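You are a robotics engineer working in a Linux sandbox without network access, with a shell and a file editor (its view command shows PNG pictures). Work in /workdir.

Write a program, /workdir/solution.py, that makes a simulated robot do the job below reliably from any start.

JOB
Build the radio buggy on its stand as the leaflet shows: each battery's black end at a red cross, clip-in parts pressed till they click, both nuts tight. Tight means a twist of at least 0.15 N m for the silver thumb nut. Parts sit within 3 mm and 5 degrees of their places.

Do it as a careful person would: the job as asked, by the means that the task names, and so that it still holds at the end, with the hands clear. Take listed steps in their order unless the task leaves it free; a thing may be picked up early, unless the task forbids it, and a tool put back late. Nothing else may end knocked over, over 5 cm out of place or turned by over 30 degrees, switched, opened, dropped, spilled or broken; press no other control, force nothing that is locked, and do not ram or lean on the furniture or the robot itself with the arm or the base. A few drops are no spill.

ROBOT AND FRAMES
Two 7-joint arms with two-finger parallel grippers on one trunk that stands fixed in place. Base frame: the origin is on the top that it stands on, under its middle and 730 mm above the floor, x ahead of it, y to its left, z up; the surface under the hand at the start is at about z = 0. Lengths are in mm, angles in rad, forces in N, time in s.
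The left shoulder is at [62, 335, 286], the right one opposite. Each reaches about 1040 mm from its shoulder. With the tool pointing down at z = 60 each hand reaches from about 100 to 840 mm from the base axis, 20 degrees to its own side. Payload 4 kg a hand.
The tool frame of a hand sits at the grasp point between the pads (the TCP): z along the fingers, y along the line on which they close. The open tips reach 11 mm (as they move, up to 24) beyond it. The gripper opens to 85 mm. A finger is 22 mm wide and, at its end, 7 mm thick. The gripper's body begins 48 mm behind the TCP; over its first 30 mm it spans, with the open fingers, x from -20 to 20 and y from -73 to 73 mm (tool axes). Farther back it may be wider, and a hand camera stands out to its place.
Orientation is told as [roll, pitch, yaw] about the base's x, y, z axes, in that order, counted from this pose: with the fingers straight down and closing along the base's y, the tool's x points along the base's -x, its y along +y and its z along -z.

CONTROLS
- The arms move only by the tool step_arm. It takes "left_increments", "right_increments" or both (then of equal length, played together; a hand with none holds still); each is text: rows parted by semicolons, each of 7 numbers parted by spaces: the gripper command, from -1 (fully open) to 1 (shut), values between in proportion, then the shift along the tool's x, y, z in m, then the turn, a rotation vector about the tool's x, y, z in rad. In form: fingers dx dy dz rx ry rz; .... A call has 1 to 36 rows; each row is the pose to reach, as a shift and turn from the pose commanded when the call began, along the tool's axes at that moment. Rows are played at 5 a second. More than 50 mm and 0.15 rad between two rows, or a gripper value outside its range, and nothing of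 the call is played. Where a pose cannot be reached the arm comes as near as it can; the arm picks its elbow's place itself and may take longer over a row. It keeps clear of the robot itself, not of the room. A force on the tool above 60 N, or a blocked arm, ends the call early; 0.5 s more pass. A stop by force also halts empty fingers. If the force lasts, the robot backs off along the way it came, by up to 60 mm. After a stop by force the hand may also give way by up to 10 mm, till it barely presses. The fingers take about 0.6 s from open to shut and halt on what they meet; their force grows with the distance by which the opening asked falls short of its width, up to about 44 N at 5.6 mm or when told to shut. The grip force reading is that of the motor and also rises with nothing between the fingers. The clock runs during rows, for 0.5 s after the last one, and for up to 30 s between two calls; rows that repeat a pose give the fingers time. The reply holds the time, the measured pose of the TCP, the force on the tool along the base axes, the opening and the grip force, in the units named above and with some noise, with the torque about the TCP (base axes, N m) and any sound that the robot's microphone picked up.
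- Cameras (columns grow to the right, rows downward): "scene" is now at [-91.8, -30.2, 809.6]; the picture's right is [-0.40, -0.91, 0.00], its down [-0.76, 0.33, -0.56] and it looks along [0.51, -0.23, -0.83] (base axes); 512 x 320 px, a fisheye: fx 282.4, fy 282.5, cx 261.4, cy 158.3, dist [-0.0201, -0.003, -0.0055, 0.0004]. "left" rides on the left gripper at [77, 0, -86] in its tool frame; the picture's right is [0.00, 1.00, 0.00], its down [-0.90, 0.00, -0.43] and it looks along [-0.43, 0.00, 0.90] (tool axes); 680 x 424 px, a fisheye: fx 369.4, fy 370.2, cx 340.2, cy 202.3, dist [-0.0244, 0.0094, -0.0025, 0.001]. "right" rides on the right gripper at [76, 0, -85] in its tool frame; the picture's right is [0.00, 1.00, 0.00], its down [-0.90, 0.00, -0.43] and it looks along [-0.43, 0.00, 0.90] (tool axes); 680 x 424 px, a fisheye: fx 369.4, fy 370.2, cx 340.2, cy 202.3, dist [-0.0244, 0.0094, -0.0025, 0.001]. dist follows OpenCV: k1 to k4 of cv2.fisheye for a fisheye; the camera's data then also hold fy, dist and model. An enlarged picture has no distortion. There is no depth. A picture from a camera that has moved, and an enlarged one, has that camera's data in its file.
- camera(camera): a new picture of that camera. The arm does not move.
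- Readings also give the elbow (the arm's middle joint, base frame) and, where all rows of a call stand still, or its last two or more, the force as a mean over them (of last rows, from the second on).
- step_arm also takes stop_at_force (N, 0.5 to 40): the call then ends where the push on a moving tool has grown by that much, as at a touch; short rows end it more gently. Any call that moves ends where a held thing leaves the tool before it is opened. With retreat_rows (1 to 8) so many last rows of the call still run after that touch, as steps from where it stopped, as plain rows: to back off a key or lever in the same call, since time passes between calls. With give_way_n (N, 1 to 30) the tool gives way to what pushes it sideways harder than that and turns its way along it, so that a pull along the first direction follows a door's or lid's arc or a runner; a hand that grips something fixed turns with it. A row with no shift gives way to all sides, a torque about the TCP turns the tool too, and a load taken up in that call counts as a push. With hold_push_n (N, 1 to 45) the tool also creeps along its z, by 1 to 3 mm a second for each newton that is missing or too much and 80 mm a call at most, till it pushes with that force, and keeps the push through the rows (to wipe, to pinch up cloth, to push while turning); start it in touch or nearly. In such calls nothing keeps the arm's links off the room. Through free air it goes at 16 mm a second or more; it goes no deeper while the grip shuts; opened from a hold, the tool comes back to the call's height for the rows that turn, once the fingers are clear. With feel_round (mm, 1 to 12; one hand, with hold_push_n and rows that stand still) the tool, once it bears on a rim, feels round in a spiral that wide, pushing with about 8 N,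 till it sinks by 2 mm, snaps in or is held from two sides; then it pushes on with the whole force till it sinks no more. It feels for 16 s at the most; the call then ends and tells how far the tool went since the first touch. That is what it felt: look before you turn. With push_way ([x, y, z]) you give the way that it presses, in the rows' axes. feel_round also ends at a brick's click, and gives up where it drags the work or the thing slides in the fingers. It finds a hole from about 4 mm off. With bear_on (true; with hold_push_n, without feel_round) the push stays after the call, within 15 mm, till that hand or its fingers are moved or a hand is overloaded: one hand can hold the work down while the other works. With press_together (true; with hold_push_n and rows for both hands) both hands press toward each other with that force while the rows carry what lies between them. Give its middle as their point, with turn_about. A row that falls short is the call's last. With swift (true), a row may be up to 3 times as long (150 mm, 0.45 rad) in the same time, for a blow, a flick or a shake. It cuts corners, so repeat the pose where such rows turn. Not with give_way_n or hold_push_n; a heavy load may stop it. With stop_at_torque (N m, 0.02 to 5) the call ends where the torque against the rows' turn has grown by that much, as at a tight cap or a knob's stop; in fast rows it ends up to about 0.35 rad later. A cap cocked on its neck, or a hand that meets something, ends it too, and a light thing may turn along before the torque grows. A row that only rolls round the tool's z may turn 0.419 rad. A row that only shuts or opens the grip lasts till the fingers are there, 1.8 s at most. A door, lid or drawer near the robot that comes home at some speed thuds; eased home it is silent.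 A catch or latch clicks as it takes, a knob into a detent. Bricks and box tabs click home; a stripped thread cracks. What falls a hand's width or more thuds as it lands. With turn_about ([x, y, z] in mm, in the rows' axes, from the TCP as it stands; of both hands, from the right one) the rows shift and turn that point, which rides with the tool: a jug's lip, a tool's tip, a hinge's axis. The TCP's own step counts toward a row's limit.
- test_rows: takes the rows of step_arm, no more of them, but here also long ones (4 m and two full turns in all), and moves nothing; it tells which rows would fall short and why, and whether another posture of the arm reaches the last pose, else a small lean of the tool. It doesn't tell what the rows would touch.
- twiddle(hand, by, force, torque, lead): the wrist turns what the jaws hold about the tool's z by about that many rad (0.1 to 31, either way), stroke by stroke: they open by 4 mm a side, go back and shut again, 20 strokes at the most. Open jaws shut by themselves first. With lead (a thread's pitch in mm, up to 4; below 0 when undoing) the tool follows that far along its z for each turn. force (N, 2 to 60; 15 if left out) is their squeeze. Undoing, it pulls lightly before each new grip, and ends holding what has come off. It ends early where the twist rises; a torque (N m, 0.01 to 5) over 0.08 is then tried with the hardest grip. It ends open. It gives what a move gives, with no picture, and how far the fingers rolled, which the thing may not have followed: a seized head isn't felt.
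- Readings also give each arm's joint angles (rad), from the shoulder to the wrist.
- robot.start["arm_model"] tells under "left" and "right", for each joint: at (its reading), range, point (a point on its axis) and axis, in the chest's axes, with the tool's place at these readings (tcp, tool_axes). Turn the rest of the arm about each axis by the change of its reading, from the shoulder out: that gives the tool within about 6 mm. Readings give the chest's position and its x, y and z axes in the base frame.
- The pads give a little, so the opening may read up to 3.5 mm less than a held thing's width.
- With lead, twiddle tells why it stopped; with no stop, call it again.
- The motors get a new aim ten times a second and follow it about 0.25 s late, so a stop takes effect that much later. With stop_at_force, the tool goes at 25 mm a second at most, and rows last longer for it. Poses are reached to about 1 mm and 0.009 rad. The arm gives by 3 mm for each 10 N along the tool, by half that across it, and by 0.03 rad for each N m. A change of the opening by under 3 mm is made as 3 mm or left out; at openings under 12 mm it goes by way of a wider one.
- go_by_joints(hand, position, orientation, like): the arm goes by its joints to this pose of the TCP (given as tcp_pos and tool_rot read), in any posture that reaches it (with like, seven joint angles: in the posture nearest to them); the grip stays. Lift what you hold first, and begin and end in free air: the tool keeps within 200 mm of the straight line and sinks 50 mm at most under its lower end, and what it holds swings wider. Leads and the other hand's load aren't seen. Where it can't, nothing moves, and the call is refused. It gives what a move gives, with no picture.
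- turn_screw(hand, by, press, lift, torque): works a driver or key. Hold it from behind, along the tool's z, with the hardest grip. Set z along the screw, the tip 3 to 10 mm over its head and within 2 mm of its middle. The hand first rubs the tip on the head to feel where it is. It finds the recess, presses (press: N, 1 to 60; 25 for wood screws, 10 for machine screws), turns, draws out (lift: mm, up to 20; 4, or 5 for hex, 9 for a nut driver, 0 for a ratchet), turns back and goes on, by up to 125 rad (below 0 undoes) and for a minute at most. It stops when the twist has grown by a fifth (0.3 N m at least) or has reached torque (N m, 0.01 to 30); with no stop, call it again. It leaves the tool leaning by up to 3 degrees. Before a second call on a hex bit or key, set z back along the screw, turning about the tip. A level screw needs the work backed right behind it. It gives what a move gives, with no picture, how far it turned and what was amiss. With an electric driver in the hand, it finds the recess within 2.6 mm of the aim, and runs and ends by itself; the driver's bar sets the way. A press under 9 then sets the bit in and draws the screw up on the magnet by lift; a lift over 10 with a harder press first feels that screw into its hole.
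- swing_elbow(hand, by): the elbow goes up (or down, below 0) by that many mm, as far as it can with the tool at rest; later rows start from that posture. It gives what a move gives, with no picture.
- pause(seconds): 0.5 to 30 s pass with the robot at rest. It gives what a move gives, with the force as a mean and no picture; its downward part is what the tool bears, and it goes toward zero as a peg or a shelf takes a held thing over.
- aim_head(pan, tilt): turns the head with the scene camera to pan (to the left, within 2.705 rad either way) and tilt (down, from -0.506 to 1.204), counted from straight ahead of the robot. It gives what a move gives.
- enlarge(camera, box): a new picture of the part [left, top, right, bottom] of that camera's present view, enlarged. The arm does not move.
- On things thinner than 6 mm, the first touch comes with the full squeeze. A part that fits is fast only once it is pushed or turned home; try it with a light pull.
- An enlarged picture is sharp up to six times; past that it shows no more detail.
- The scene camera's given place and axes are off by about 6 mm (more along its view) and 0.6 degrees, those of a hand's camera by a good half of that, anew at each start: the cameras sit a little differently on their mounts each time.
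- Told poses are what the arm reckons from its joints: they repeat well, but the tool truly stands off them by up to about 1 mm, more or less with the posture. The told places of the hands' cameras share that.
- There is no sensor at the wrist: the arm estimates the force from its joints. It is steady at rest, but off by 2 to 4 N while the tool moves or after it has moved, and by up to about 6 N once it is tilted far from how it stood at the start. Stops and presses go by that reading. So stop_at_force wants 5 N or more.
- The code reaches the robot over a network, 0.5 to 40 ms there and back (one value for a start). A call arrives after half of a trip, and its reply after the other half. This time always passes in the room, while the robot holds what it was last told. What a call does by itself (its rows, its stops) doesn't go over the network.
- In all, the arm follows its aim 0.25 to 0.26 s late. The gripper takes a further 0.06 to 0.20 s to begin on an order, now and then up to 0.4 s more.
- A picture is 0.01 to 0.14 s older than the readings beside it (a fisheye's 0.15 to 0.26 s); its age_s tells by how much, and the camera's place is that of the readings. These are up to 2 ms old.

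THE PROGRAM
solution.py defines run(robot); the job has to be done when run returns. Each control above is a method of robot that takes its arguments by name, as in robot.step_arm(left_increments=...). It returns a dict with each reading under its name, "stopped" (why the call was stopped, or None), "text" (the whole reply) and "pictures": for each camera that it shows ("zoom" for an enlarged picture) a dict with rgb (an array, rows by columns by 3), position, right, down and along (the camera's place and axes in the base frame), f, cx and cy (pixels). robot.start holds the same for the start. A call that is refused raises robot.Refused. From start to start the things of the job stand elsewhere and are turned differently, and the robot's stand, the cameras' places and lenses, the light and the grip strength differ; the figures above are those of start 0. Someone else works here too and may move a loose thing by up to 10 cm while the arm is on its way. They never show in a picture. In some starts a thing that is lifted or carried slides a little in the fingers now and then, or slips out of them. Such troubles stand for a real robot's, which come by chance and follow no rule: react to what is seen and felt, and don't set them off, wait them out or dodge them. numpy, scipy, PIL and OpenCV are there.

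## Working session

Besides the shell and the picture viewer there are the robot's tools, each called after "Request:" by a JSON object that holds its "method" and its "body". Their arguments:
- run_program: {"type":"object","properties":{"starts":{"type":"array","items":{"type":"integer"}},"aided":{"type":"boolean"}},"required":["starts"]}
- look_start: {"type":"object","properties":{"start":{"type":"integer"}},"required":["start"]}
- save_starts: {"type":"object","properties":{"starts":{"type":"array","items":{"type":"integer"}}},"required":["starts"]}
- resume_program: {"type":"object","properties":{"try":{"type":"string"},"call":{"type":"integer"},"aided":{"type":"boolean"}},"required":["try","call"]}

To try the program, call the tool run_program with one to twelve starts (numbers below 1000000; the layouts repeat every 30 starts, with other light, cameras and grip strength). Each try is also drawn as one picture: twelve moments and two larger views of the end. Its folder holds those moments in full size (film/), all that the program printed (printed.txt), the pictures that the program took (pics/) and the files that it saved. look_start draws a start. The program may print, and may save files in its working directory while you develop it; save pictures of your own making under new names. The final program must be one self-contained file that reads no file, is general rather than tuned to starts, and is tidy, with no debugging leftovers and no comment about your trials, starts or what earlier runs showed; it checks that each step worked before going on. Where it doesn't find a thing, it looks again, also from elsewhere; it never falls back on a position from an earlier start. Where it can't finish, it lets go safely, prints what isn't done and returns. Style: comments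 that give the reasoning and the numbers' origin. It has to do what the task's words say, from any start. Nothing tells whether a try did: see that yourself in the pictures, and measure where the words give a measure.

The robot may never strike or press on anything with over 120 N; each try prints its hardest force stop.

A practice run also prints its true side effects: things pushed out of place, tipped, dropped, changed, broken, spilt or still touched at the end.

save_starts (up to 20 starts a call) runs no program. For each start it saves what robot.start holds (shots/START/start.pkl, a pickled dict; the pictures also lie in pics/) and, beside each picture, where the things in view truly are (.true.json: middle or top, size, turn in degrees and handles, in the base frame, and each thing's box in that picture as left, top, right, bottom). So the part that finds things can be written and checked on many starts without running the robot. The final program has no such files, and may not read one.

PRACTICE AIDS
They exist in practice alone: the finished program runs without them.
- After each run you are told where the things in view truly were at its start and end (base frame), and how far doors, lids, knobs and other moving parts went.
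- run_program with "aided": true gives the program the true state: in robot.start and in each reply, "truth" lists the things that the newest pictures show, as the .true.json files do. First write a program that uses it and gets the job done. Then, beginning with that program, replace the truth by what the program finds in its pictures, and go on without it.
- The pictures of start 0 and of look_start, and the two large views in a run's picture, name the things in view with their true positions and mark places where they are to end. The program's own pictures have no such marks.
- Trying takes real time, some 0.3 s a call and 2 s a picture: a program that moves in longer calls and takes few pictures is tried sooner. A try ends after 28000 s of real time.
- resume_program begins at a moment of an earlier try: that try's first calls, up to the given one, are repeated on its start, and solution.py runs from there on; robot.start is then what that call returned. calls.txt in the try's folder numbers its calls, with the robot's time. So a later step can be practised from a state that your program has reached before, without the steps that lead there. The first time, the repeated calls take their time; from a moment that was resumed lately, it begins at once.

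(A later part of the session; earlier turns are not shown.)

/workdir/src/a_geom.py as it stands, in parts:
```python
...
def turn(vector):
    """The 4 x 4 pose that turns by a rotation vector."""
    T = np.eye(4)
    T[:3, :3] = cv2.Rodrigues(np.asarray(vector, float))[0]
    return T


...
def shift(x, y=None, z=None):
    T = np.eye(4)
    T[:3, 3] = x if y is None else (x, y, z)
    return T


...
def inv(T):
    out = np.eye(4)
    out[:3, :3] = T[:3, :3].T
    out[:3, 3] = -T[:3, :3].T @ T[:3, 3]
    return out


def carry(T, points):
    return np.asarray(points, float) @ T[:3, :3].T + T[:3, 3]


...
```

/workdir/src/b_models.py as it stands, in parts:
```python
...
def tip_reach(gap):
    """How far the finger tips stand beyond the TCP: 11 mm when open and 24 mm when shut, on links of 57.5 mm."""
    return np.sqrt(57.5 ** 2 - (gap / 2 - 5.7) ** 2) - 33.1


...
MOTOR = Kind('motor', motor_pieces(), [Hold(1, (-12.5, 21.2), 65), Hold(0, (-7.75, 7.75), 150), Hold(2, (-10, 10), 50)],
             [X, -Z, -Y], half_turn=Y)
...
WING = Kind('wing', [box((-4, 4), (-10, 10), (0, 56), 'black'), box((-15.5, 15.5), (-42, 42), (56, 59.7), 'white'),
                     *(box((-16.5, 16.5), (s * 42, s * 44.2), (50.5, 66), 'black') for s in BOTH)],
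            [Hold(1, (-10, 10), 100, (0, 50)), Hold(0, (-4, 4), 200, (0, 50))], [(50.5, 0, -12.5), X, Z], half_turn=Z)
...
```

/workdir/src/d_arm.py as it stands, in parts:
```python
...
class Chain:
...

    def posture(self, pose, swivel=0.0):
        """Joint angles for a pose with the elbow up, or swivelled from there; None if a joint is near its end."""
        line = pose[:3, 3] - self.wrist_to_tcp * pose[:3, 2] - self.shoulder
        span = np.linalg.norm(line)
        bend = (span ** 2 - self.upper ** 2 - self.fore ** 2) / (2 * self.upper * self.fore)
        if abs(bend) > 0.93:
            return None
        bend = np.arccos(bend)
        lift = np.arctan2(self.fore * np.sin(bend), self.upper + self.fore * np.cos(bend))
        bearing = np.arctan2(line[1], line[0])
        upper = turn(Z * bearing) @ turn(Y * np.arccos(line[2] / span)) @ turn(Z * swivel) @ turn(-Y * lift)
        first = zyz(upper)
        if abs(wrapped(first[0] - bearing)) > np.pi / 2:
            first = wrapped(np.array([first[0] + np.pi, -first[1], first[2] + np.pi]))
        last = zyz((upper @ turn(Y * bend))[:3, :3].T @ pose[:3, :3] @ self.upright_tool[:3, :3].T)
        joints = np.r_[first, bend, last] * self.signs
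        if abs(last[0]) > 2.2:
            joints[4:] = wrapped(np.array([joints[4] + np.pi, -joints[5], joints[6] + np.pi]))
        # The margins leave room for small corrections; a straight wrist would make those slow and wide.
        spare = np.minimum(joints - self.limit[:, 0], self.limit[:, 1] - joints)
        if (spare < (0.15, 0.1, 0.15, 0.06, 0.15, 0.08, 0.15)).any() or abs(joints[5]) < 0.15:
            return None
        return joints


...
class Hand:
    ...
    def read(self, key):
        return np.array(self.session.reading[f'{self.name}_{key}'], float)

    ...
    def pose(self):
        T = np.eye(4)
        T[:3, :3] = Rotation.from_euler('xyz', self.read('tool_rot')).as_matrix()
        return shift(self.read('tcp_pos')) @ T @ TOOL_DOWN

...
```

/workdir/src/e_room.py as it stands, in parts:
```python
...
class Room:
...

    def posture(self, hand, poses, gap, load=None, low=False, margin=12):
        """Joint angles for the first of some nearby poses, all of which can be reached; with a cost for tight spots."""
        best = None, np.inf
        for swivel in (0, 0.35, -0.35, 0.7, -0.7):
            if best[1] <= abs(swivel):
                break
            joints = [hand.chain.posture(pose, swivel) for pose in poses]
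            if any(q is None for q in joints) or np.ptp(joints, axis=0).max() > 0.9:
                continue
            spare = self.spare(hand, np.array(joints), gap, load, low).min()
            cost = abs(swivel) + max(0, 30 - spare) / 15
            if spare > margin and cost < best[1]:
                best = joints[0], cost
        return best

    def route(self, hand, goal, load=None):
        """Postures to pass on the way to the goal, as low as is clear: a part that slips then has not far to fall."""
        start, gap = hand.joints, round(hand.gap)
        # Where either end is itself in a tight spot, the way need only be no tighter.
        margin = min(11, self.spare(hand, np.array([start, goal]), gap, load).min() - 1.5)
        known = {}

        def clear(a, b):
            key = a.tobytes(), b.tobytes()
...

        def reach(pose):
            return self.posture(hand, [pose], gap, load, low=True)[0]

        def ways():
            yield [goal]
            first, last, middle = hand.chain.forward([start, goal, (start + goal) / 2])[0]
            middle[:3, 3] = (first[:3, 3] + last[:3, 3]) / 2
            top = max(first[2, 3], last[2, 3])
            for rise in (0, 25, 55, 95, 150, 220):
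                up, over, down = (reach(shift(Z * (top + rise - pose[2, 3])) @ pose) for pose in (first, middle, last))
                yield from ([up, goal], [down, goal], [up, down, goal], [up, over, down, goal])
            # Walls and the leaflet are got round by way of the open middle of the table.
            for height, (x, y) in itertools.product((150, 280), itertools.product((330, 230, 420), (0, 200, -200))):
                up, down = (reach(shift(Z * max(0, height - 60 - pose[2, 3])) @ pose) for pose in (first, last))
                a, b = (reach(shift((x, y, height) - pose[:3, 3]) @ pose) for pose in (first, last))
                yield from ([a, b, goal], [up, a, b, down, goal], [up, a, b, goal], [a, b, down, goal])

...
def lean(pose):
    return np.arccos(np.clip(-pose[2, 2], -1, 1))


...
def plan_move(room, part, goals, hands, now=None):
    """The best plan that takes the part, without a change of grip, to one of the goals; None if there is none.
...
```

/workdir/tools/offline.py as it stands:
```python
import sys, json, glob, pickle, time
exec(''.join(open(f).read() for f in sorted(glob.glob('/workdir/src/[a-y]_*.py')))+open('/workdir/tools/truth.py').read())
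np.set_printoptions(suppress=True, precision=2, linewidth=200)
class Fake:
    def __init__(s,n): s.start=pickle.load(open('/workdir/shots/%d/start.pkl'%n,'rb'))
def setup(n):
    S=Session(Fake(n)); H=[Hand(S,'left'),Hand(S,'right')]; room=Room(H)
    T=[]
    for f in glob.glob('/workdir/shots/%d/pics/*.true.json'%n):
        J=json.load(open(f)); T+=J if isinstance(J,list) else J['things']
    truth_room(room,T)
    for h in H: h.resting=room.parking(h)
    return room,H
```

```bash
cd /workdir && python3 - <<'E'
s=open('src/d_arm.py').read()
s=s.replace('''    def posture(self, pose, swivel=0.0):
        """Joint angles for a pose with the elbow up, or swivelled from there; None if a joint is near its end."""''','''    def posture(self, pose, swivel=0.0, flipped=False):
        """Joint angles for a pose with the elbow up, or swivelled from there; None if a joint is near its end.

        flipped: with the forearm rolled by half a turn and the wrist bent the other way.
        """''')
s=s.replace("        if abs(last[0]) > 2.2:\n","        if flipped:\n")
open('src/d_arm.py','w').write(s)
s=open('src/e_room.py').read()
a=s.index("    def posture(self"); b=s.index("    def route(")
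s=s[:a]+'''    def posture(self, hand, poses, gap, load=None, low=False, margin=12, like=None):
        """Joint angles for the first of some nearby poses, all of which can be reached; and a cost for awkwardness."""
        found = []
        for swivel, flipped in itertools.product((0, 0.35, -0.35, 0.7, -0.7), (False, True)):
            joints = list(itertools.takewhile(lambda q: q is not None, (hand.chain.posture(p, swivel, flipped) for p in poses)))
            if len(joints) == len(poses) and np.ptp(joints, axis=0).max() < 0.9:
                cost = 0.7 * abs(swivel) + 0.5 * max(0, abs(joints[0][4]) - 1.3) + 2 * max(0, 0.45 - abs(joints[0][5]))
                found.append((cost + (0 if like is None else np.abs(joints[0] - like).max()), np.array(joints)))
        best = None, np.inf
        for cost, joints in sorted(found, key=lambda item: item[0]):
            if cost < best[1]:
                spare = self.spare(hand, joints, gap, load, low).min()
                cost += max(0, 25 - spare) / 15
                if spare > margin and cost < best[1]:
                    best = joints[0], cost
        return best

'''+s[b:]
s=s.replace('''        def reach(pose):
            return self.posture(hand, [pose], gap, load, low=True)[0]
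''','''        def reach(like, pose, move):
            return self.posture(hand, [shift(move) @ pose], gap, load, low=True, margin=margin, like=like)[0]
''')
s=s.replace("up, over, down = (reach(shift(Z * (top + rise - pose[2, 3])) @ pose) for pose in (first, middle, last))",
"up, over, down = (reach(like, pose, Z * (top + rise - pose[2, 3]))\n                                  for like, pose in ((start, first), ((start + goal) / 2, middle), (goal, last)))")
s=s.replace("up, down = (reach(shift(Z * max(0, height - 60 - pose[2, 3])) @ pose) for pose in (first, last))","up, down = (reach(like, pose, Z * max(0, height - 60 - pose[2, 3])) for like, pose in ends)")
s=s.replace("a, b = (reach(shift((x, y, height) - pose[:3, 3]) @ pose) for pose in (first, last))","a, b = (reach(like, pose, (x, y, height) - pose[:3, 3]) for like, pose in ends)")
s=s.replace("            # Walls and the leaflet are got round","            ends = (start, first), (goal, last)\n            # Walls and the leaflet are got round")
open('src/e_room.py','w').write(s)
E
python3 tools/t_plan.py 0 3 1 2 2>&1 | awk '/^start/ || /NONE/ || /wing/ || /motor/ || /rror/ || $0 ~ /cost [1-9]/' | cut -c1-120
cat > /tmp/t.py <<'E'
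exec(open('/workdir/tools/offline.py').read())
for n in (0,3):
  room,H=setup(n)
  for kind,pos in ((MOTOR,(-66,-6.5,13)),(WING,(-110.4,0,0))):
    goal=room.chassis.pose@shift(pos); p=[p for p in room.parts if p.kind is kind][0]; keep=room.parts; room.parts=[p]
    for yaw in range(0,360,45):
        p.pose=shift(200,room.chassis.pose[1,3]+150,0)@turn(Z*np.radians(yaw))@kind.rests[0]
        t=time.time(); pl=plan_move(room,p,[goal@tw for tw in kind.twins],H)
        if pl is None: print(n,kind.name,yaw,'NONE'); continue
        A,B=pl.start@pl.grip,pl.goal@pl.grip; tip=carry(inv(room.chassis.pose)@B,(0,0,tip_reach(pl.hold.width)))
        print(n,kind.name,yaw,'%-5s cost %.2f lean %2.0f %2.0f'%(pl.hand.name,pl.cost,np.degrees(lean(A)),np.degrees(lean(B))),'tip',tip.round(1),'cam',(inv(room.chassis.pose)@B)[:3,0].round(1),'%.1fs'%(time.time()-t))
    room.parts=keep
E
python3 /tmp/t.py
```

```text
start 0 15
  motor          NONE [392. 183.   8.] 2.9s
  receiver       left  cost 2.32 ax 1 open 14 lean 30 30 tip [36.4 -0.  11.3] cam [ 0.9 -0.   0.5] 9.2s
  body           right cost 1.50 ax 1 open 14 lean 30 30 tip [ 5.5 -0.  27.5] cam [-0.9  0.  -0.5] 3.6s
  wing           NONE [ 509. -514.   12.] 2.7s
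start 3 15
  motor          left  cost 2.83 ax 1 open 14 lean 45 45 tip [-63.6  -2.1   9.7] cam [-0.7 -0.   0.7] 1.9s
  gearbox cover  left  cost 1.08 ax 0 open 14 lean 30 30 tip [-76.   14.2  16.1] cam [ 0.   0.9 -0.5] 5.5s
  battery        left  cost 1.76 ax 1 open 14 lean 15  0 tip [ 3.5 17.7  9.9] cam [-1.  0.  0.] 21.5s
  wing           left  cost 1.43 ax 1 open 14 lean 22 45 tip [-109.9   -0.    21.7] cam [-0.7  0.  -0.7] 0.3s
start 1 15
  motor          NONE [236. 431.   8.] 1.9s
  wing           NONE [ 525. -399.   12.] 2.7s
start 2 15
  motor          NONE [  97. -107.    8.] 2.2s
  wing           NONE [ 431. -571.   12.] 2.6s
0 motor 0 NONE
0 motor 45 left  cost 4.04 lean 60 30 tip [-62.7  -2.1  10.6] cam [ 0.9 -0.  -0.5] 1.7s
0 motor 90 NONE
0 motor 135 NONE
0 motor 180 NONE
0 motor 225 left  cost 3.34 lean 60 30 tip [-62.7  -2.1  10.6] cam [ 0.9 -0.  -0.5] 2.0s
0 motor 270 NONE
0 motor 315 right cost 4.01 lean 60 30 tip [-62.7  -2.1  10.6] cam [ 0.9 -0.  -0.5] 2.0s
0 wing 0 left  cost 1.67 lean 31 45 tip [-109.9   -0.    21.7] cam [ 0.7 -0.   0.7] 0.4s
0 wing 45 left  cost 1.68 lean 31 45 tip [-109.9   -0.    21.7] cam [ 0.7 -0.   0.7] 0.3s
0 wing 90 NONE
0 wing 135 NONE
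0 wing 180 NONE
0 wing 225 left  cost 2.17 lean 31 45 tip [-109.9    0.    21.7] cam [ 0.7 -0.   0.7] 0.9s
0 wing 270 left  cost 1.68 lean 31 45 tip [-109.9   -0.    21.7] cam [ 0.7 -0.   0.7] 0.3s
0 wing 315 left  cost 1.68 lean 31 45 tip [-109.9   -0.    21.7] cam [ 0.7 -0.   0.7] 0.3s
3 motor 0 NONE
3 motor 45 NONE
3 motor 90 left  cost 2.84 lean 45 45 tip [-63.6  -2.1   9.7] cam [-0.7 -0.   0.7] 2.0s
3 motor 135 NONE
3 motor 180 right cost 2.81 lean 45 45 tip [-63.6  -2.1   9.7] cam [-0.7 -0.   0.7] 1.9s
3 motor 225 left  cost 2.83 lean 45 45 tip [-63.6  -2.1   9.7] cam [-0.7 -0.   0.7] 1.9s
3 motor 270 NONE
3 motor 315 NONE
3 wing 0 right cost 1.56 lean 31 45 tip [-110.9    0.    21.7] cam [ 0.7  0.  -0.7] 0.3s
3 wing 45 left  cost 1.58 lean 31 45 tip [-110.9    0.    21.7] cam [-0.7 -0.   0.7] 0.3s
3 wing 90 right cost 1.96 lean 16 60 tip [-113.     0.    30.4] cam [-0.5  0.   0.9] 0.7s
3 wing 135 NONE
3 wing 180 right cost 2.05 lean 31 45 tip [-110.9    0.    21.7] cam [-0.7 -0.   0.7] 0.6s
3 wing 225 right cost 2.17 lean 16 60 tip [-113.     0.    30.4] cam [-0.5  0.   0.9] 1.0s
3 wing 270 left  cost 1.60 lean 31 45 tip [-110.9    0.    21.7] cam [-0.7 -0.   0.7] 0.3s
3 wing 315 right cost 1.56 lean 31 45 tip [-110.9    0.    21.7] cam [ 0.7  0.  -0.7] 0.2s
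```

```bash
cd /workdir && ls -la . src tools && wc -l src/* tools/*
```

```text
.:
total 68
drwxr-xr-x  9 agent agent  4096 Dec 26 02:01 .
drwxr-xr-x 22 root  root   4096 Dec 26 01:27 ..
drwxr-xr-x  2 agent agent  4096 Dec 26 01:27 pics
drwxr-xr-x  9 agent agent  4096 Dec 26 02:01 runs
drwxr-xr-x 12 agent agent  4096 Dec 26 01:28 shots
-rw-r--r--  1 agent agent 27586 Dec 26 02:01 solution.py
drwxr-xr-x  2 agent agent  4096 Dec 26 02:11 src
drwxr-xr-x  3 agent agent  4096 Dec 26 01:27 start0
drwxr-xr-x  2 agent agent  4096 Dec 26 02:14 tools
drwxr-xr-x  2 agent agent  4096 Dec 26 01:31 view

src:
total 76
drwxr-xr-x 2 agent agent  4096 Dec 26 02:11 .
drwxr-xr-x 9 agent agent  4096 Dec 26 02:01 ..
-rw-r--r-- 1 agent agent  8861 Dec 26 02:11 a_geom.py
-rw-r--r-- 1 agent agent 13075 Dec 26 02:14 b_models.py
-rw-r--r-- 1 agent agent 10519 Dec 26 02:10 c_vision.py
-rw-r--r-- 1 agent agent  9468 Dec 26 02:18 d_arm.py
-rw-r--r-- 1 agent agent 13763 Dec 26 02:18 e_room.py

tools:
total 76
drwxr-xr-x 2 agent agent 4096 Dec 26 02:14 .
drwxr-xr-x 9 agent agent 4096 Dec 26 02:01 ..
-rw-r--r-- 1 agent agent 1987 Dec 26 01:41 ba.py
-rw-r--r-- 1 agent agent 5851 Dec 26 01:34 base.py
-rw-r--r-- 1 agent agent  758 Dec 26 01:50 dev.py
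-rw-r--r-- 1 agent agent  861 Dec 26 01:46 m2.py
-rw-r--r-- 1 agent agent 3221 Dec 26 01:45 m_ch.py
-rw-r--r-- 1 agent agent 6789 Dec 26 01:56 m_parts.py
-rw-r--r-- 1 agent agent 4462 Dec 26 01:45 meas.py
-rwxr-xr-x 1 agent agent  258 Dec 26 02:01 mk.sh
-rw-r--r-- 1 agent agent  617 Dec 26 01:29 mont.py
-rw-r--r-- 1 agent agent 1907 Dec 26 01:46 o2.py
-rw-r--r-- 1 agent agent  639 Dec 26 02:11 offline.py
-rw-r--r-- 1 agent agent 1269 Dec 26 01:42 ortho.py
-rw-r--r-- 1 agent agent 1338 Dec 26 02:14 t_plan.py
-rw-r--r-- 1 agent agent 1526 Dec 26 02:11 truth.py
  211 src/a_geom.py
  220 src/b_models.py
  205 src/c_vision.py
  200 src/d_arm.py
  264 src/e_room.py
   41 tools/ba.py
  112 tools/base.py
   14 tools/dev.py
    9 tools/m2.py
   39 tools/m_ch.py
   89 tools/m_parts.py
   69 tools/meas.py
    5 tools/mk.sh
   14 tools/mont.py
   27 tools/o2.py
   13 tools/offline.py
   19 tools/ortho.py
   15 tools/t_plan.py
   19 tools/truth.py
 1585 total
```

```bash
cd /workdir && cat src/a_geom.py src/b_models.py
```

```text
import functools
import itertools

import cv2
import numpy as np
from scipy.spatial import ConvexHull
from scipy.spatial.distance import cdist
from scipy.spatial.transform import Rotation

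X, Y, Z = np.eye(3)


# ---------------------------------------------------------------- geometry (mm, rad)

def unit(v):
    v = np.asarray(v, float)
    return v / (np.linalg.norm(v, axis=-1, keepdims=True) + 1e-12)


def turn(vector):
    """The 4 x 4 pose that turns by a rotation vector."""
    T = np.eye(4)
    T[:3, :3] = cv2.Rodrigues(np.asarray(vector, float))[0]
    return T


def swing(a, b):
    """The shortest turn that takes direction a to direction b."""
    axis = np.cross(a, b)
    return turn(unit(axis) * np.arctan2(np.linalg.norm(axis), np.dot(a, b)))


def shift(x, y=None, z=None):
    T = np.eye(4)
    T[:3, 3] = x if y is None else (x, y, z)
    return T


def frame(x_axis, y_axis, z_axis, origin):
    T = shift(origin)
    T[:3, :3] = np.column_stack([x_axis, y_axis, z_axis])
    return T


def inv(T):
    out = np.eye(4)
    out[:3, :3] = T[:3, :3].T
    out[:3, 3] = -T[:3, :3].T @ T[:3, 3]
    return out


def carry(T, points):
    return np.asarray(points, float) @ T[:3, :3].T + T[:3, 3]


def rotvec(T):
    return Rotation.from_matrix(T[:3, :3]).as_rotvec()


def nudged(T, twist):
    """T shifted by twist[:3] and turned by twist[3:] about its own origin, both in the outer axes."""
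    out = T.copy()
    out[:3, :3] = turn(twist[3:])[:3, :3] @ T[:3, :3]
    out[:3, 3] += twist[:3]
    return out


def between(A, B, share):
    """The pose that lies this share of the way from A to B."""
    return nudged(A, share * np.r_[B[:3, 3] - A[:3, 3], rotvec(B @ inv(A))])


def apart(A, B):
    """Distance and angle between two poses."""
    return np.linalg.norm(A[:3, 3] - B[:3, 3]), np.linalg.norm(rotvec(B @ inv(A)))


def box(xs, ys, zs, paint, bevel=None):
    """A block. bevel = (height, inset in x, inset in y) draws its top in, like the chassis' lead-ins."""
    if bevel is None:
        return np.array(list(itertools.product(xs, ys, zs)), float), paint
    h, dx, dy = bevel
    (x0, x1), (y0, y1) = sorted(xs), sorted(ys)
    lower = itertools.product(xs, ys, (zs[0], zs[1] - h))
    upper = itertools.product((x0 + dx, x1 - dx), (y0 + dy, y1 - dy), zs[1:])
    return np.array([*lower, *upper], float), paint


def prism(axis, outline, span, paint):
    """An outline, given in the two other coordinates, drawn out along an axis (0, 1 or 2)."""
    return np.array([np.insert(np.array(p, float), axis, s) for s in span for p in outline]), paint


def lathe(axis, profile, paint, at=(0, 0), sides=24):
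    """A round piece from (place along the axis, radius) pairs."""
    angles = np.arange(sides) * 2 * np.pi / sides
    # Corners lie a little outside the circle and flats as much inside it.
    ring = np.c_[np.cos(angles), np.sin(angles)] * 2 / (1 + np.cos(np.pi / sides))
    return np.vstack([np.insert(ring * r + at, axis, s, axis=1) for s, r in profile]), paint


def moved(T, pieces):
    return [(carry(T, corners), paint) for corners, paint in pieces]


class Solid:
    """A union of convex, painted pieces, for ray casting, clearance tests and edge prediction."""

    def __init__(self, pieces):
        self.pieces = pieces
        self.corners = np.vstack([corners for corners, _ in pieces])
        self.paints = np.array([PAINTS.index(paint) for _, paint in pieces])
        planes, self.first, ends, sides, owner = [], [], [], [], []
        base = 0
        for k, (corners, _) in enumerate(pieces):
            hull = ConvexHull(corners)
            self.first.append(sum(map(len, planes)))
            _, once = np.unique(hull.equations.round(4) + 0.0, axis=0, return_index=True)
            planes.append(hull.equations[once])
            normals = hull.equations[:, :3]
            for a, (triangle, neighbours) in enumerate(zip(hull.simplices, hull.neighbors)):
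                for opposite, b in enumerate(neighbours):
                    if a < b and normals[a] @ normals[b] < 0.99999:
                        ends.append(base + np.delete(triangle, opposite))
                        sides.append((normals[a], normals[b]))
                        owner.append(k)
            base += len(corners)
        self.planes = np.vstack(planes).astype(np.float32)
        self.ends, self.sides, self.owner = np.array(ends), np.array(sides), np.array(owner)
        # Facets of round pieces meet at under 25 degrees and show no line between them.
        self.creased = (self.sides[:, 0] * self.sides[:, 1]).sum(1) < np.cos(0.45)
        self.low, self.high = self.corners.min(0), self.corners.max(0)
        self.middle = (self.low + self.high) / 2
        self.radius = np.linalg.norm(self.corners - self.middle, axis=1).max()

    def cast(self, origin, rays):
        """For each ray, how many of its lengths away it enters the solid (inf if never), and the paint there."""
        closing = rays.astype(np.float32) @ self.planes[:, :3].T
        closing[np.abs(closing) < 1e-7] = 1e-7
        reach = -(self.planes[:, :3] @ origin.astype(np.float32) + self.planes[:, 3]) / closing
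        enter = np.maximum.reduceat(np.where(closing < 0, reach, 0), self.first, axis=1)
        leave = np.minimum.reduceat(np.where(closing > 0, reach, np.inf), self.first, axis=1)
        enter[enter >= leave] = np.inf
        return enter.min(1), self.paints[enter.argmin(1)]

    def clearance(self, points, exact_within=25):
        """A lower bound on each point's distance from the solid; negative inside it."""
        out = np.maximum(self.low - points, points - self.high).max(1)
        near = out < exact_within
        if near.any():
            heights = points[near].astype(np.float32) @ self.planes[:, :3].T + self.planes[:, 3]
            out[near] = np.maximum(out[near], np.maximum.reduceat(heights, self.first, axis=1).min(1))
        return out

    def advance(self, points, margin):
        """How far the solid, grown by the margin, can go along its z, coming from behind, until it meets a point."""
        least = np.inf
        for (corners, _), planes in zip(self.pieces, np.split(self.planes, self.first[1:])):
            low, high = corners.min(0) - margin, corners.max(0) + margin
            ahead = points[(points[:, 0] > low[0]) & (points[:, 0] < high[0]) & (points[:, 1] > low[1]) & (points[:, 1] < high[1])]
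            if len(ahead):
                facing = np.where(np.abs(planes[:, 2]) < 1e-6, 1e-6, planes[:, 2])
                reach = (ahead @ planes[:, :3].T + planes[:, 3] - margin) / facing
                enter, leave = reach[:, facing > 0].max(1), reach[:, facing < 0].min(1)
                least = min(least, enter[enter < leave].min(initial=np.inf))
        return least

    @functools.cache
    def skin(self, spacing):
        """Points all over the surface, about this far apart; corners and edges are preferred."""
        ends = self.corners[self.ends]
        edge, share = self.along_edges(np.arange(len(ends)), spacing / 2)
        points = [self.corners, ends[edge, 0] + share[:, None] * (ends[edge, 1] - ends[edge, 0])]
        for corners, _ in self.pieces:
            for a, b, c in corners[ConvexHull(corners).simplices]:
                steps = [np.linspace(0, 1, 2 + int(1.5 * np.linalg.norm(side) / spacing)) for side in (b - a, c - a)]
                u, v = (grid.ravel() for grid in np.meshgrid(*steps))
                points.append((a + u[:, None] * (b - a) + v[:, None] * (c - a))[u + v <= 1])
        points = np.vstack(points)
        points = points[np.unique(np.floor(points / spacing), axis=0, return_index=True)[1]]
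        return np.vstack([points[self.clearance(points) > -0.05], self.corners]).astype(np.float32)

    def along_edges(self, chosen, spacing):
        """Evenly spaced samples on the chosen edges: the edge and the share of its length."""
        lengths = np.linalg.norm(np.diff(self.corners[self.ends[chosen]], axis=1)[:, 0], axis=1)
        total = np.cumsum(lengths)
        marks = np.arange(spacing / 2, total[-1], spacing)
        k = np.searchsorted(total, marks)
        return chosen[k], 1 - (total[k] - marks) / lengths[k]


class Thing:
    """A solid at a pose."""

    def __init__(self, solid, pose):
        self.solid, self.pose = solid, pose

    @property
    def middle(self):
        return carry(self.pose, self.solid.middle)

    def outline(self, border=0):
        """The corners of a box round it."""
        return carry(self.pose, list(itertools.product(*zip(self.solid.low - border, self.solid.high + border))))

    def cast(self, origin, rays):
        back = inv(self.pose)
        return self.solid.cast(carry(back, origin), rays @ back[:3, :3].T)

    def clearance(self, points, exact_within=25):
        return self.solid.clearance(carry(inv(self.pose), points), exact_within)


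# ---------------------------------------------------------------- the kit, as measured in enlarged pictures

# Typical colours under the room's light.
COLOURS = {
    'table': (150, 135, 95), 'wood': (160, 110, 72), 'grey': (125, 125, 130), 'blue': (42, 72, 140),
    'green': (48, 118, 62), 'purple': (85, 42, 125), 'red': (180, 40, 40), 'orange': (195, 100, 32),
    'yellow': (170, 125, 28), 'black': (38, 38, 42), 'white': (210, 205, 195), 'steel': (165, 165, 165),
    'brass': (190, 150, 60), 'hole': (45, 42, 36), 'mirror': (140, 130, 100), 'silver': (175, 175, 178),
    'paper': (190, 180, 170), 'robot': (40, 40, 38),
}
PAINTS = list(COLOURS)
LOG_COLOURS = np.log(np.array(list(COLOURS.values()), float) + 6)
# These may show any brightness and take on the colour of what is near them.
SHINY = np.isin(PAINTS, ('steel', 'brass', 'hole', 'mirror', 'silver', 'robot'))
BOTH = (-1, 1)

# Places along the chassis, whose frame has its origin on the middle of its floor and x to the front.
DECK = 32.0                             # the floor's height over the table
AXLES, POSTS = (-82, 82), (-44, 60)
BAYS = (-17.75, 17.75, 0)               # the middle one last: its neighbours then guide it in


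def chassis_pieces():
    def rib(xs, ys, height):
        return box(xs, ys, (0, height), 'grey', (1.2, 0.7, 0.7))

    pieces = [box((-118, 118), (-28, 28), (-4, 0), 'grey'), box((-126, 126), (-25, 25), (-DECK, -4), 'wood'),
              box((-74, -58), (-19.3, 6.3), (0, 3), 'grey'),
              rib((-76, -74), (-17, 4), 6.1), rib((-58, -56), (-17, 4), 6.1),
              rib((-70.7, -61.3), (-20.8, -19.3), 6.1), rib((-70.7, -61.3), (6.3, 7.8), 6.1)]
    for s in BOTH:
        pieces += [box((s * 118.4, s * 124.4), (-20, 20), (-4, 0), 'wood'),
                   box((s * 126, s * 147), (-12, 12), (-DECK, 2 - DECK), 'steel'),
                   box((-45, 45), (s * 28.4, s * 34.4), (-DECK, 5), 'wood'),
                   box((-8 + s * 25.7, -8 + s * 28.8), (-28, 28), (0, 12), 'grey', (1.5, 1, 0.1)),
                   rib((38 + s * 12.4, 38 + s * 14.5), (-20.4, 20.4), 4.6),
                   rib((23.5, 52.5), (s * 18.3, s * 20.4), 4.6),
                   rib((-110.4 + s * 4.2, -110.4 + s * 6.6), (-12.5, 12.5), 12),
                   rib((-117, -103.8), (s * 10.2, s * 12.5), 12),
                   rib((-76 + s * 23.4, -76 + s * 25.5), (-22.5, 22.5), 3.7),
                   rib((82 + s * 14.4, 82 + s * 16.5), (-22.5, 22.5), 3.7),
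                   lathe(2, [(0, 3), (8, 3), (11, 1.3)], 'grey', (110, s * 14), 16)]
        for x in AXLES:
            pieces.append(box((x - 8, x + 8), (s * 21, s * 27), (0, 11), 'grey'))
            pieces += [box((x + t * 2.4, x + t * 8), (s * 21, s * 27), (0, 18), 'grey', (2.5, 1.5, 1.5)) for t in BOTH]
        pieces += [box((-28, 12), (s * y - 1.5, s * y + 1.5), (0, 7.4), 'grey', (1.5, 1, 1)) for y in (8.87, 26.6)]
        pieces += [box((36, 40), (s * y - 1.25, s * y + 1.25), (0, 0.2), 'brass') for y in (3, 9)]
    for x in POSTS:
        pieces += [lathe(2, [(0, 4.1), (32, 4.1)], 'grey', (x, 0), 16),
                   lathe(2, [(32, 2.4), (47, 2.4), (48, 1.6)], 'steel', (x, 0), 16)]
    for y in BAYS:
        pieces += [box((8 - a, 8 + a), (y - b, y + b), (0, 0.15), 'red') for a, b in ((5, 1.2), (1.2, 5))]
    return pieces


def motor_pieces():
    # A circle of 20 mm with two flats 15.5 mm apart.
    arc = np.linspace(-0.887, 0.887, 7)
    outline = 10 * np.vstack([s * np.c_[np.sin(arc), np.cos(arc)] for s in BOTH])
    return [prism(1, outline, (-12.5, -8), 'red'), prism(1, outline, (-8, 12.3), 'steel'),
            lathe(1, [(12.3, 1), (15.2, 1)], 'steel', sides=8), lathe(1, [(15.2, 4.9), (21.2, 4.9)], 'brass', sides=16)]


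def axle_pieces():
    pieces = [lathe(1, [(-28, 2), (28, 2)], 'steel', sides=16)]
    for s in BOTH:
        pieces += [lathe(1, [(s * 27.6, 4.3), (s * 29, 5.6), (s * 34, 5.6)], 'yellow', sides=16),
                   lathe(1, [(s * 34, 19.5), (s * 36.5, 23.5), (s * 51.5, 23.5), (s * 54, 19.5)], 'black', sides=20),
                   lathe(1, [(s * 33.9, 14.5), (s * 54.1, 15)], 'yellow', sides=16)]
    return pieces


def cap_pieces(half, height, paint):
    """The gearbox cover and the axle clamp: a roof on two legs, with a block over each bearing."""
    pieces = [box((-half, half), (-27, 27), (height - 3, height), paint, (0.7, 0.7, 0.7))]
    for s in BOTH:
        pieces += [box((-half, half), (s * 21.2, s * 27), (18.2, height - 3), paint),
                   box((s * (half - 3), s * half), (-20.1, 20.1), (0, height - 3), paint)]
    return pieces


def body_pieces():
    def slab(outline, paint):
        return np.array([(x, s * y, z) for x, y, z in outline for s in BOTH], float), paint

    pieces = [box((-101, 99), (-28, 28), (0, 2.5), 'red'),
              slab([(-26.5, 20.5, 2.5), (44, 20.5, 2.5), (44, 20.5, 4.5), (-26.5, 20.5, 4.5),
                    (-14, 19.8, 20.7), (23, 19.8, 20.7)], 'red'),
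              slab([(99, 25.7, 2.5), (99, 25.7, 0), (119, 25.7, -10.2), (118, 25.7, -12)], 'red'),
              slab([(27.5, 16.4, 17.5), (41.6, 16.4, 6.7), (26.5, 16.4, 16.5), (40.6, 16.4, 5.7)], 'black'),
              lathe(2, [(2.5, 5.6), (11.6, 5.6)], 'black', (-76, 13), 16)]
    for s in BOTH:
        pieces += [prism(1, [(-49, 0), (51.5, 0), (46, -12), (-43.5, -12)], (s * 26, s * 28), 'red'),
                   box((67.7, 98.6), (s * 2.7, s * 9.3), (2.5, 2.7), 'white'),
                   box((-11.4, 19.4), (s * 2.7, s * 9.3), (20.7, 20.9), 'white')]
    return pieces + [lathe(2, [(2.5, 2.8), (2.6, 2.8)], 'hole', (x, 0), 16) for x in POSTS]


def jaw_pieces(gap):
    """The palm and the fingers with their links, in the tool's frame."""
    tip, y = tip_reach(gap), gap / 2
    pieces = [prism(0, [(-20, -48), (20, -48), (43, -80), (43, -100), (-43, -100), (-43, -80)], (-20, 20), 'robot')]
    for s in BOTH:
        pieces += [box((-11, 11), (s * y, s * (y + 7.3)), (tip - 37.5, tip), 'robot'),
                   box((-7.7, 7.7), (s * (y + 1), s * (y + 12.5)), (tip - 45, tip - 6.5), 'robot'),
                   prism(0, [(s * a, b) for a, b in ((y + 2, tip - 38), (y + 14, tip - 38), (y + 32, tip - 47),
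                                                     (62 + y / 6, -66 - y / 2), (40, -96), (8, -80))], (-14, 14), 'robot'),
                   prism(0, [(s * a, b) for a, b in ((y + 1, tip - 46), (y + 14, tip - 40), (20, -84), (6, -80))],
                         (-19.7, 19.7), 'robot')]
    return pieces


def tip_reach(gap):
    """How far the finger tips stand beyond the TCP: 11 mm when open and 24 mm when shut, on links of 57.5 mm."""
    return np.sqrt(57.5 ** 2 - (gap / 2 - 5.7) ** 2) - 33.1


@functools.cache
def jaws(gap):
    """What a hand's camera sees of that hand."""
    return Solid(jaw_pieces(gap))


@functools.cache
def gripper(gap):
    """The whole hand: jaws, wrist, the camera on its stalk and the two housings."""
    return Solid(jaw_pieces(gap) + [
        lathe(2, [(-90, 38), (-190, 46)], 'robot', sides=8),
        prism(1, [(30, -112), (62, -90), (84, -82), (97, -108), (35, -128)], (-14, 14), 'robot'),
        box((30, 74), (-47, 47), (-163, -139), 'robot'), box((-52, -30), (-18, 18), (-124, -80), 'robot')])


CHASSIS = Solid(chassis_pieces())
BATTERY_RACK = Solid([box((-30, 30), (-75, 75), (0, 10), 'wood')] + [
    box((s * 17, s * 23), (y + t * 6.3, y + t * 9.1), (10, 12.3), 'wood') for s in BOTH for t in BOTH for y in (-50, 0, 50)])
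AERIAL_RACK = Solid([box((-22.5, 22.5), (-68, 139), (0, 10), 'wood'), lathe(2, [(10, 7.7), (20, 7.7)], 'wood', sides=16),
                     box((-13.5, 13.5), (-60, -46), (10, 22), 'wood'),
                     *(lathe(2, [(10, 1.8), (19, 1.8)], 'steel', (0, y), 8) for y in (55, 110))])
# The leaflet leans back on a prop; its origin is the middle of its lower edge.
LEAFLET = Solid([prism(1, [(0, 0), (190, 265), (193, 0)], (-210, 210), 'paper')])


class Hold:
    """Two opposite faces that the pads can take, at these two places along an axis of the part.

    enough: the area in mm2 that the pads should cover. within: limits on the part's z for that area.
    """

    def __init__(self, axis, span, enough, within=(-np.inf, np.inf)):
        self.axis, self.span, self.enough, self.within = axis, span, enough, within
        self.width = span[1] - span[0]

    def patch(self, solid):
        """Points, one to the mm2, midway between the faces wherever both are there."""
        across = [np.arange(solid.low[k] + 0.5, solid.high[k]) for k in range(3) if k != self.axis]
        grid = np.array(list(itertools.product(*across)))
        both = [solid.clearance(np.insert(grid, self.axis, end, axis=1)) < 0
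                for end in (self.span[0] + 0.3, self.span[1] - 0.3)]
        points = np.insert(grid[both[0] & both[1]], self.axis, np.mean(self.span), axis=1)
        return points[(points[:, 2] >= self.within[0]) & (points[:, 2] <= self.within[1])]


class Kind:
    """A sort of part: its shape, how it can be held, how it can lie, and the turns that leave it the same.

    downs: the part's directions that can point down when it lies on the table, the usual one first.
    """

    def __init__(self, name, pieces, holds, downs, half_turn=None, round_about=None):
        self.name, self.solid, self.holds, self.round_about = name, Solid(pieces), holds, round_about
        self.twins = [np.eye(4)] if round_about is None else [turn(round_about * a) for a in STEPS]
        if half_turn is not None:
            self.twins += [turn(half_turn * np.pi) @ twin for twin in self.twins]
        self.rests = [self.resting(unit(down)) for down in downs]

    def resting(self, down):
        """The pose on the table, with the middle over the origin."""
        pose = (swing(down, -Z) if down[2] < 0.99 else turn(X * np.pi)) @ shift(-self.solid.middle)
        return shift(-Z * carry(pose, self.solid.corners)[:, 2].min()) @ pose


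class Part(Thing):
    def __init__(self, kind, pose):
        super().__init__(kind.solid, pose)
        self.kind, self.fitted = kind, False


STEPS = np.radians(np.arange(0, 360, 15))
MOTOR = Kind('motor', motor_pieces(), [Hold(1, (-12.5, 21.2), 65), Hold(0, (-7.75, 7.75), 150), Hold(2, (-10, 10), 50)],
             [X, -Z, -Y], half_turn=Y)
AXLE_HOLDS = [Hold(1, (34, 54), 170), Hold(1, (-54, -34), 170), Hold(0, (-23.5, 23.5), 40)]
REAR_AXLE = Kind('rear axle', axle_pieces() + [lathe(1, [(9, 12.1), (15, 12.1)], 'white', sides=20)], AXLE_HOLDS,
                 [-Z, Y, -Y], round_about=Y)
FRONT_AXLE = Kind('front axle', axle_pieces(), AXLE_HOLDS, [-Z, Y], half_turn=Z, round_about=Y)
COVER = Kind('gearbox cover', cap_pieces(23, 29, 'blue'), [Hold(0, (-23, 23), 200), Hold(1, (-27, 27), 150)],
             [-Z, X, Z, Y, (0, 18.2, -6.9)], half_turn=Z)
CLAMP = Kind('axle clamp', cap_pieces(14, 23, 'green'), [Hold(0, (-14, 14), 180), Hold(1, (-27, 27), 60)],
             [-Z, X, Z, (0, 18.2, -6.9)], half_turn=Z)
BATTERY = Kind('battery', [lathe(0, [(-25, 6.3), (-24.3, 7), (9, 7)], 'orange'), lathe(0, [(9, 7), (23.3, 7), (24, 6.3)], 'black'),
                           lathe(0, [(24, 2.5), (25.2, 2.5)], 'steel', sides=12)],
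               [Hold(1, (-7, 7), 60)], [-Z, -X], round_about=X)
BUMPER = Kind('bumper', [prism(2, [(-9, -31), (9.2, -31), (16, -23.5), (19, 0), (16, 23.5), (9.2, 31), (-9, 31)], (0, 14), 'black'),
                         *(lathe(2, [(-0.1, 3.3), (14.1, 3.3)], 'hole', (0, s * 14), 16) for s in BOTH)],
              [Hold(1, (-31, 31), 90), Hold(2, (0, 14), 200), Hold(0, (-9, 19), 50)], [-Z, Z, -X, Y, -Y])
RECEIVER = Kind('receiver', [box((-12, 12), (-18, 18), (0, 17), 'purple'), box((-8, 8), (-14, 14), (17, 17.2), 'white')],
                [Hold(1, (-18, 18), 180), Hold(0, (-12, 12), 180), Hold(2, (0, 17), 180)], [-Z, X, Y, Z], half_turn=Z)
BODY = Kind('body', body_pieces(), [Hold(1, (-28, 28), 180)], [-Z, Z, Y, -Y])
# The nut's fluted sides mirror the table. Fingers on more than the top 8 mm would hit the cabin as they turn it.
NUT = Kind('thumb nut', [lathe(2, [(0, 6.5), (16, 6.5)], 'mirror'), lathe(2, [(16, 12.8), (27.8, 12.8)], 'mirror'),
                         lathe(2, [(27.8, 12.8), (28, 12.8)], 'silver'), lathe(2, [(-0.1, 2.7), (28.1, 2.7)], 'hole', sides=16)],
           [Hold(1, (-12.8, 12.8), 28, (21, 28))], [-Z, X, Z, (16, 0, -6.3)], round_about=Z)
WING = Kind('wing', [box((-4, 4), (-10, 10), (0, 56), 'black'), box((-15.5, 15.5), (-42, 42), (56, 59.7), 'white'),
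                     *(box((-16.5, 16.5), (s * 42, s * 44.2), (50.5, 66), 'black') for s in BOTH)],
            [Hold(1, (-10, 10), 100, (0, 50)), Hold(0, (-4, 4), 200, (0, 50))], [(50.5, 0, -12.5), X, Z], half_turn=Z)
AERIAL = Kind('aerial', [lathe(2, [(0, 1.5), (1, 2.2), (8, 2.2)], 'black', sides=12),
                         lathe(2, [(8, 5.9), (24, 5.9), (30, 2.5)], 'black', sides=16), lathe(2, [(30, 1.45), (85, 1.45)], 'steel', sides=12),
                         lathe(2, [(82.5, 1.6), (84.5, 4), (88.5, 4), (91, 1.9)], 'yellow', sides=16)],
              [Hold(1, (-5.9, 5.9), 40)], [-Z, (76, 0, 1.9)], round_about=Z)
```

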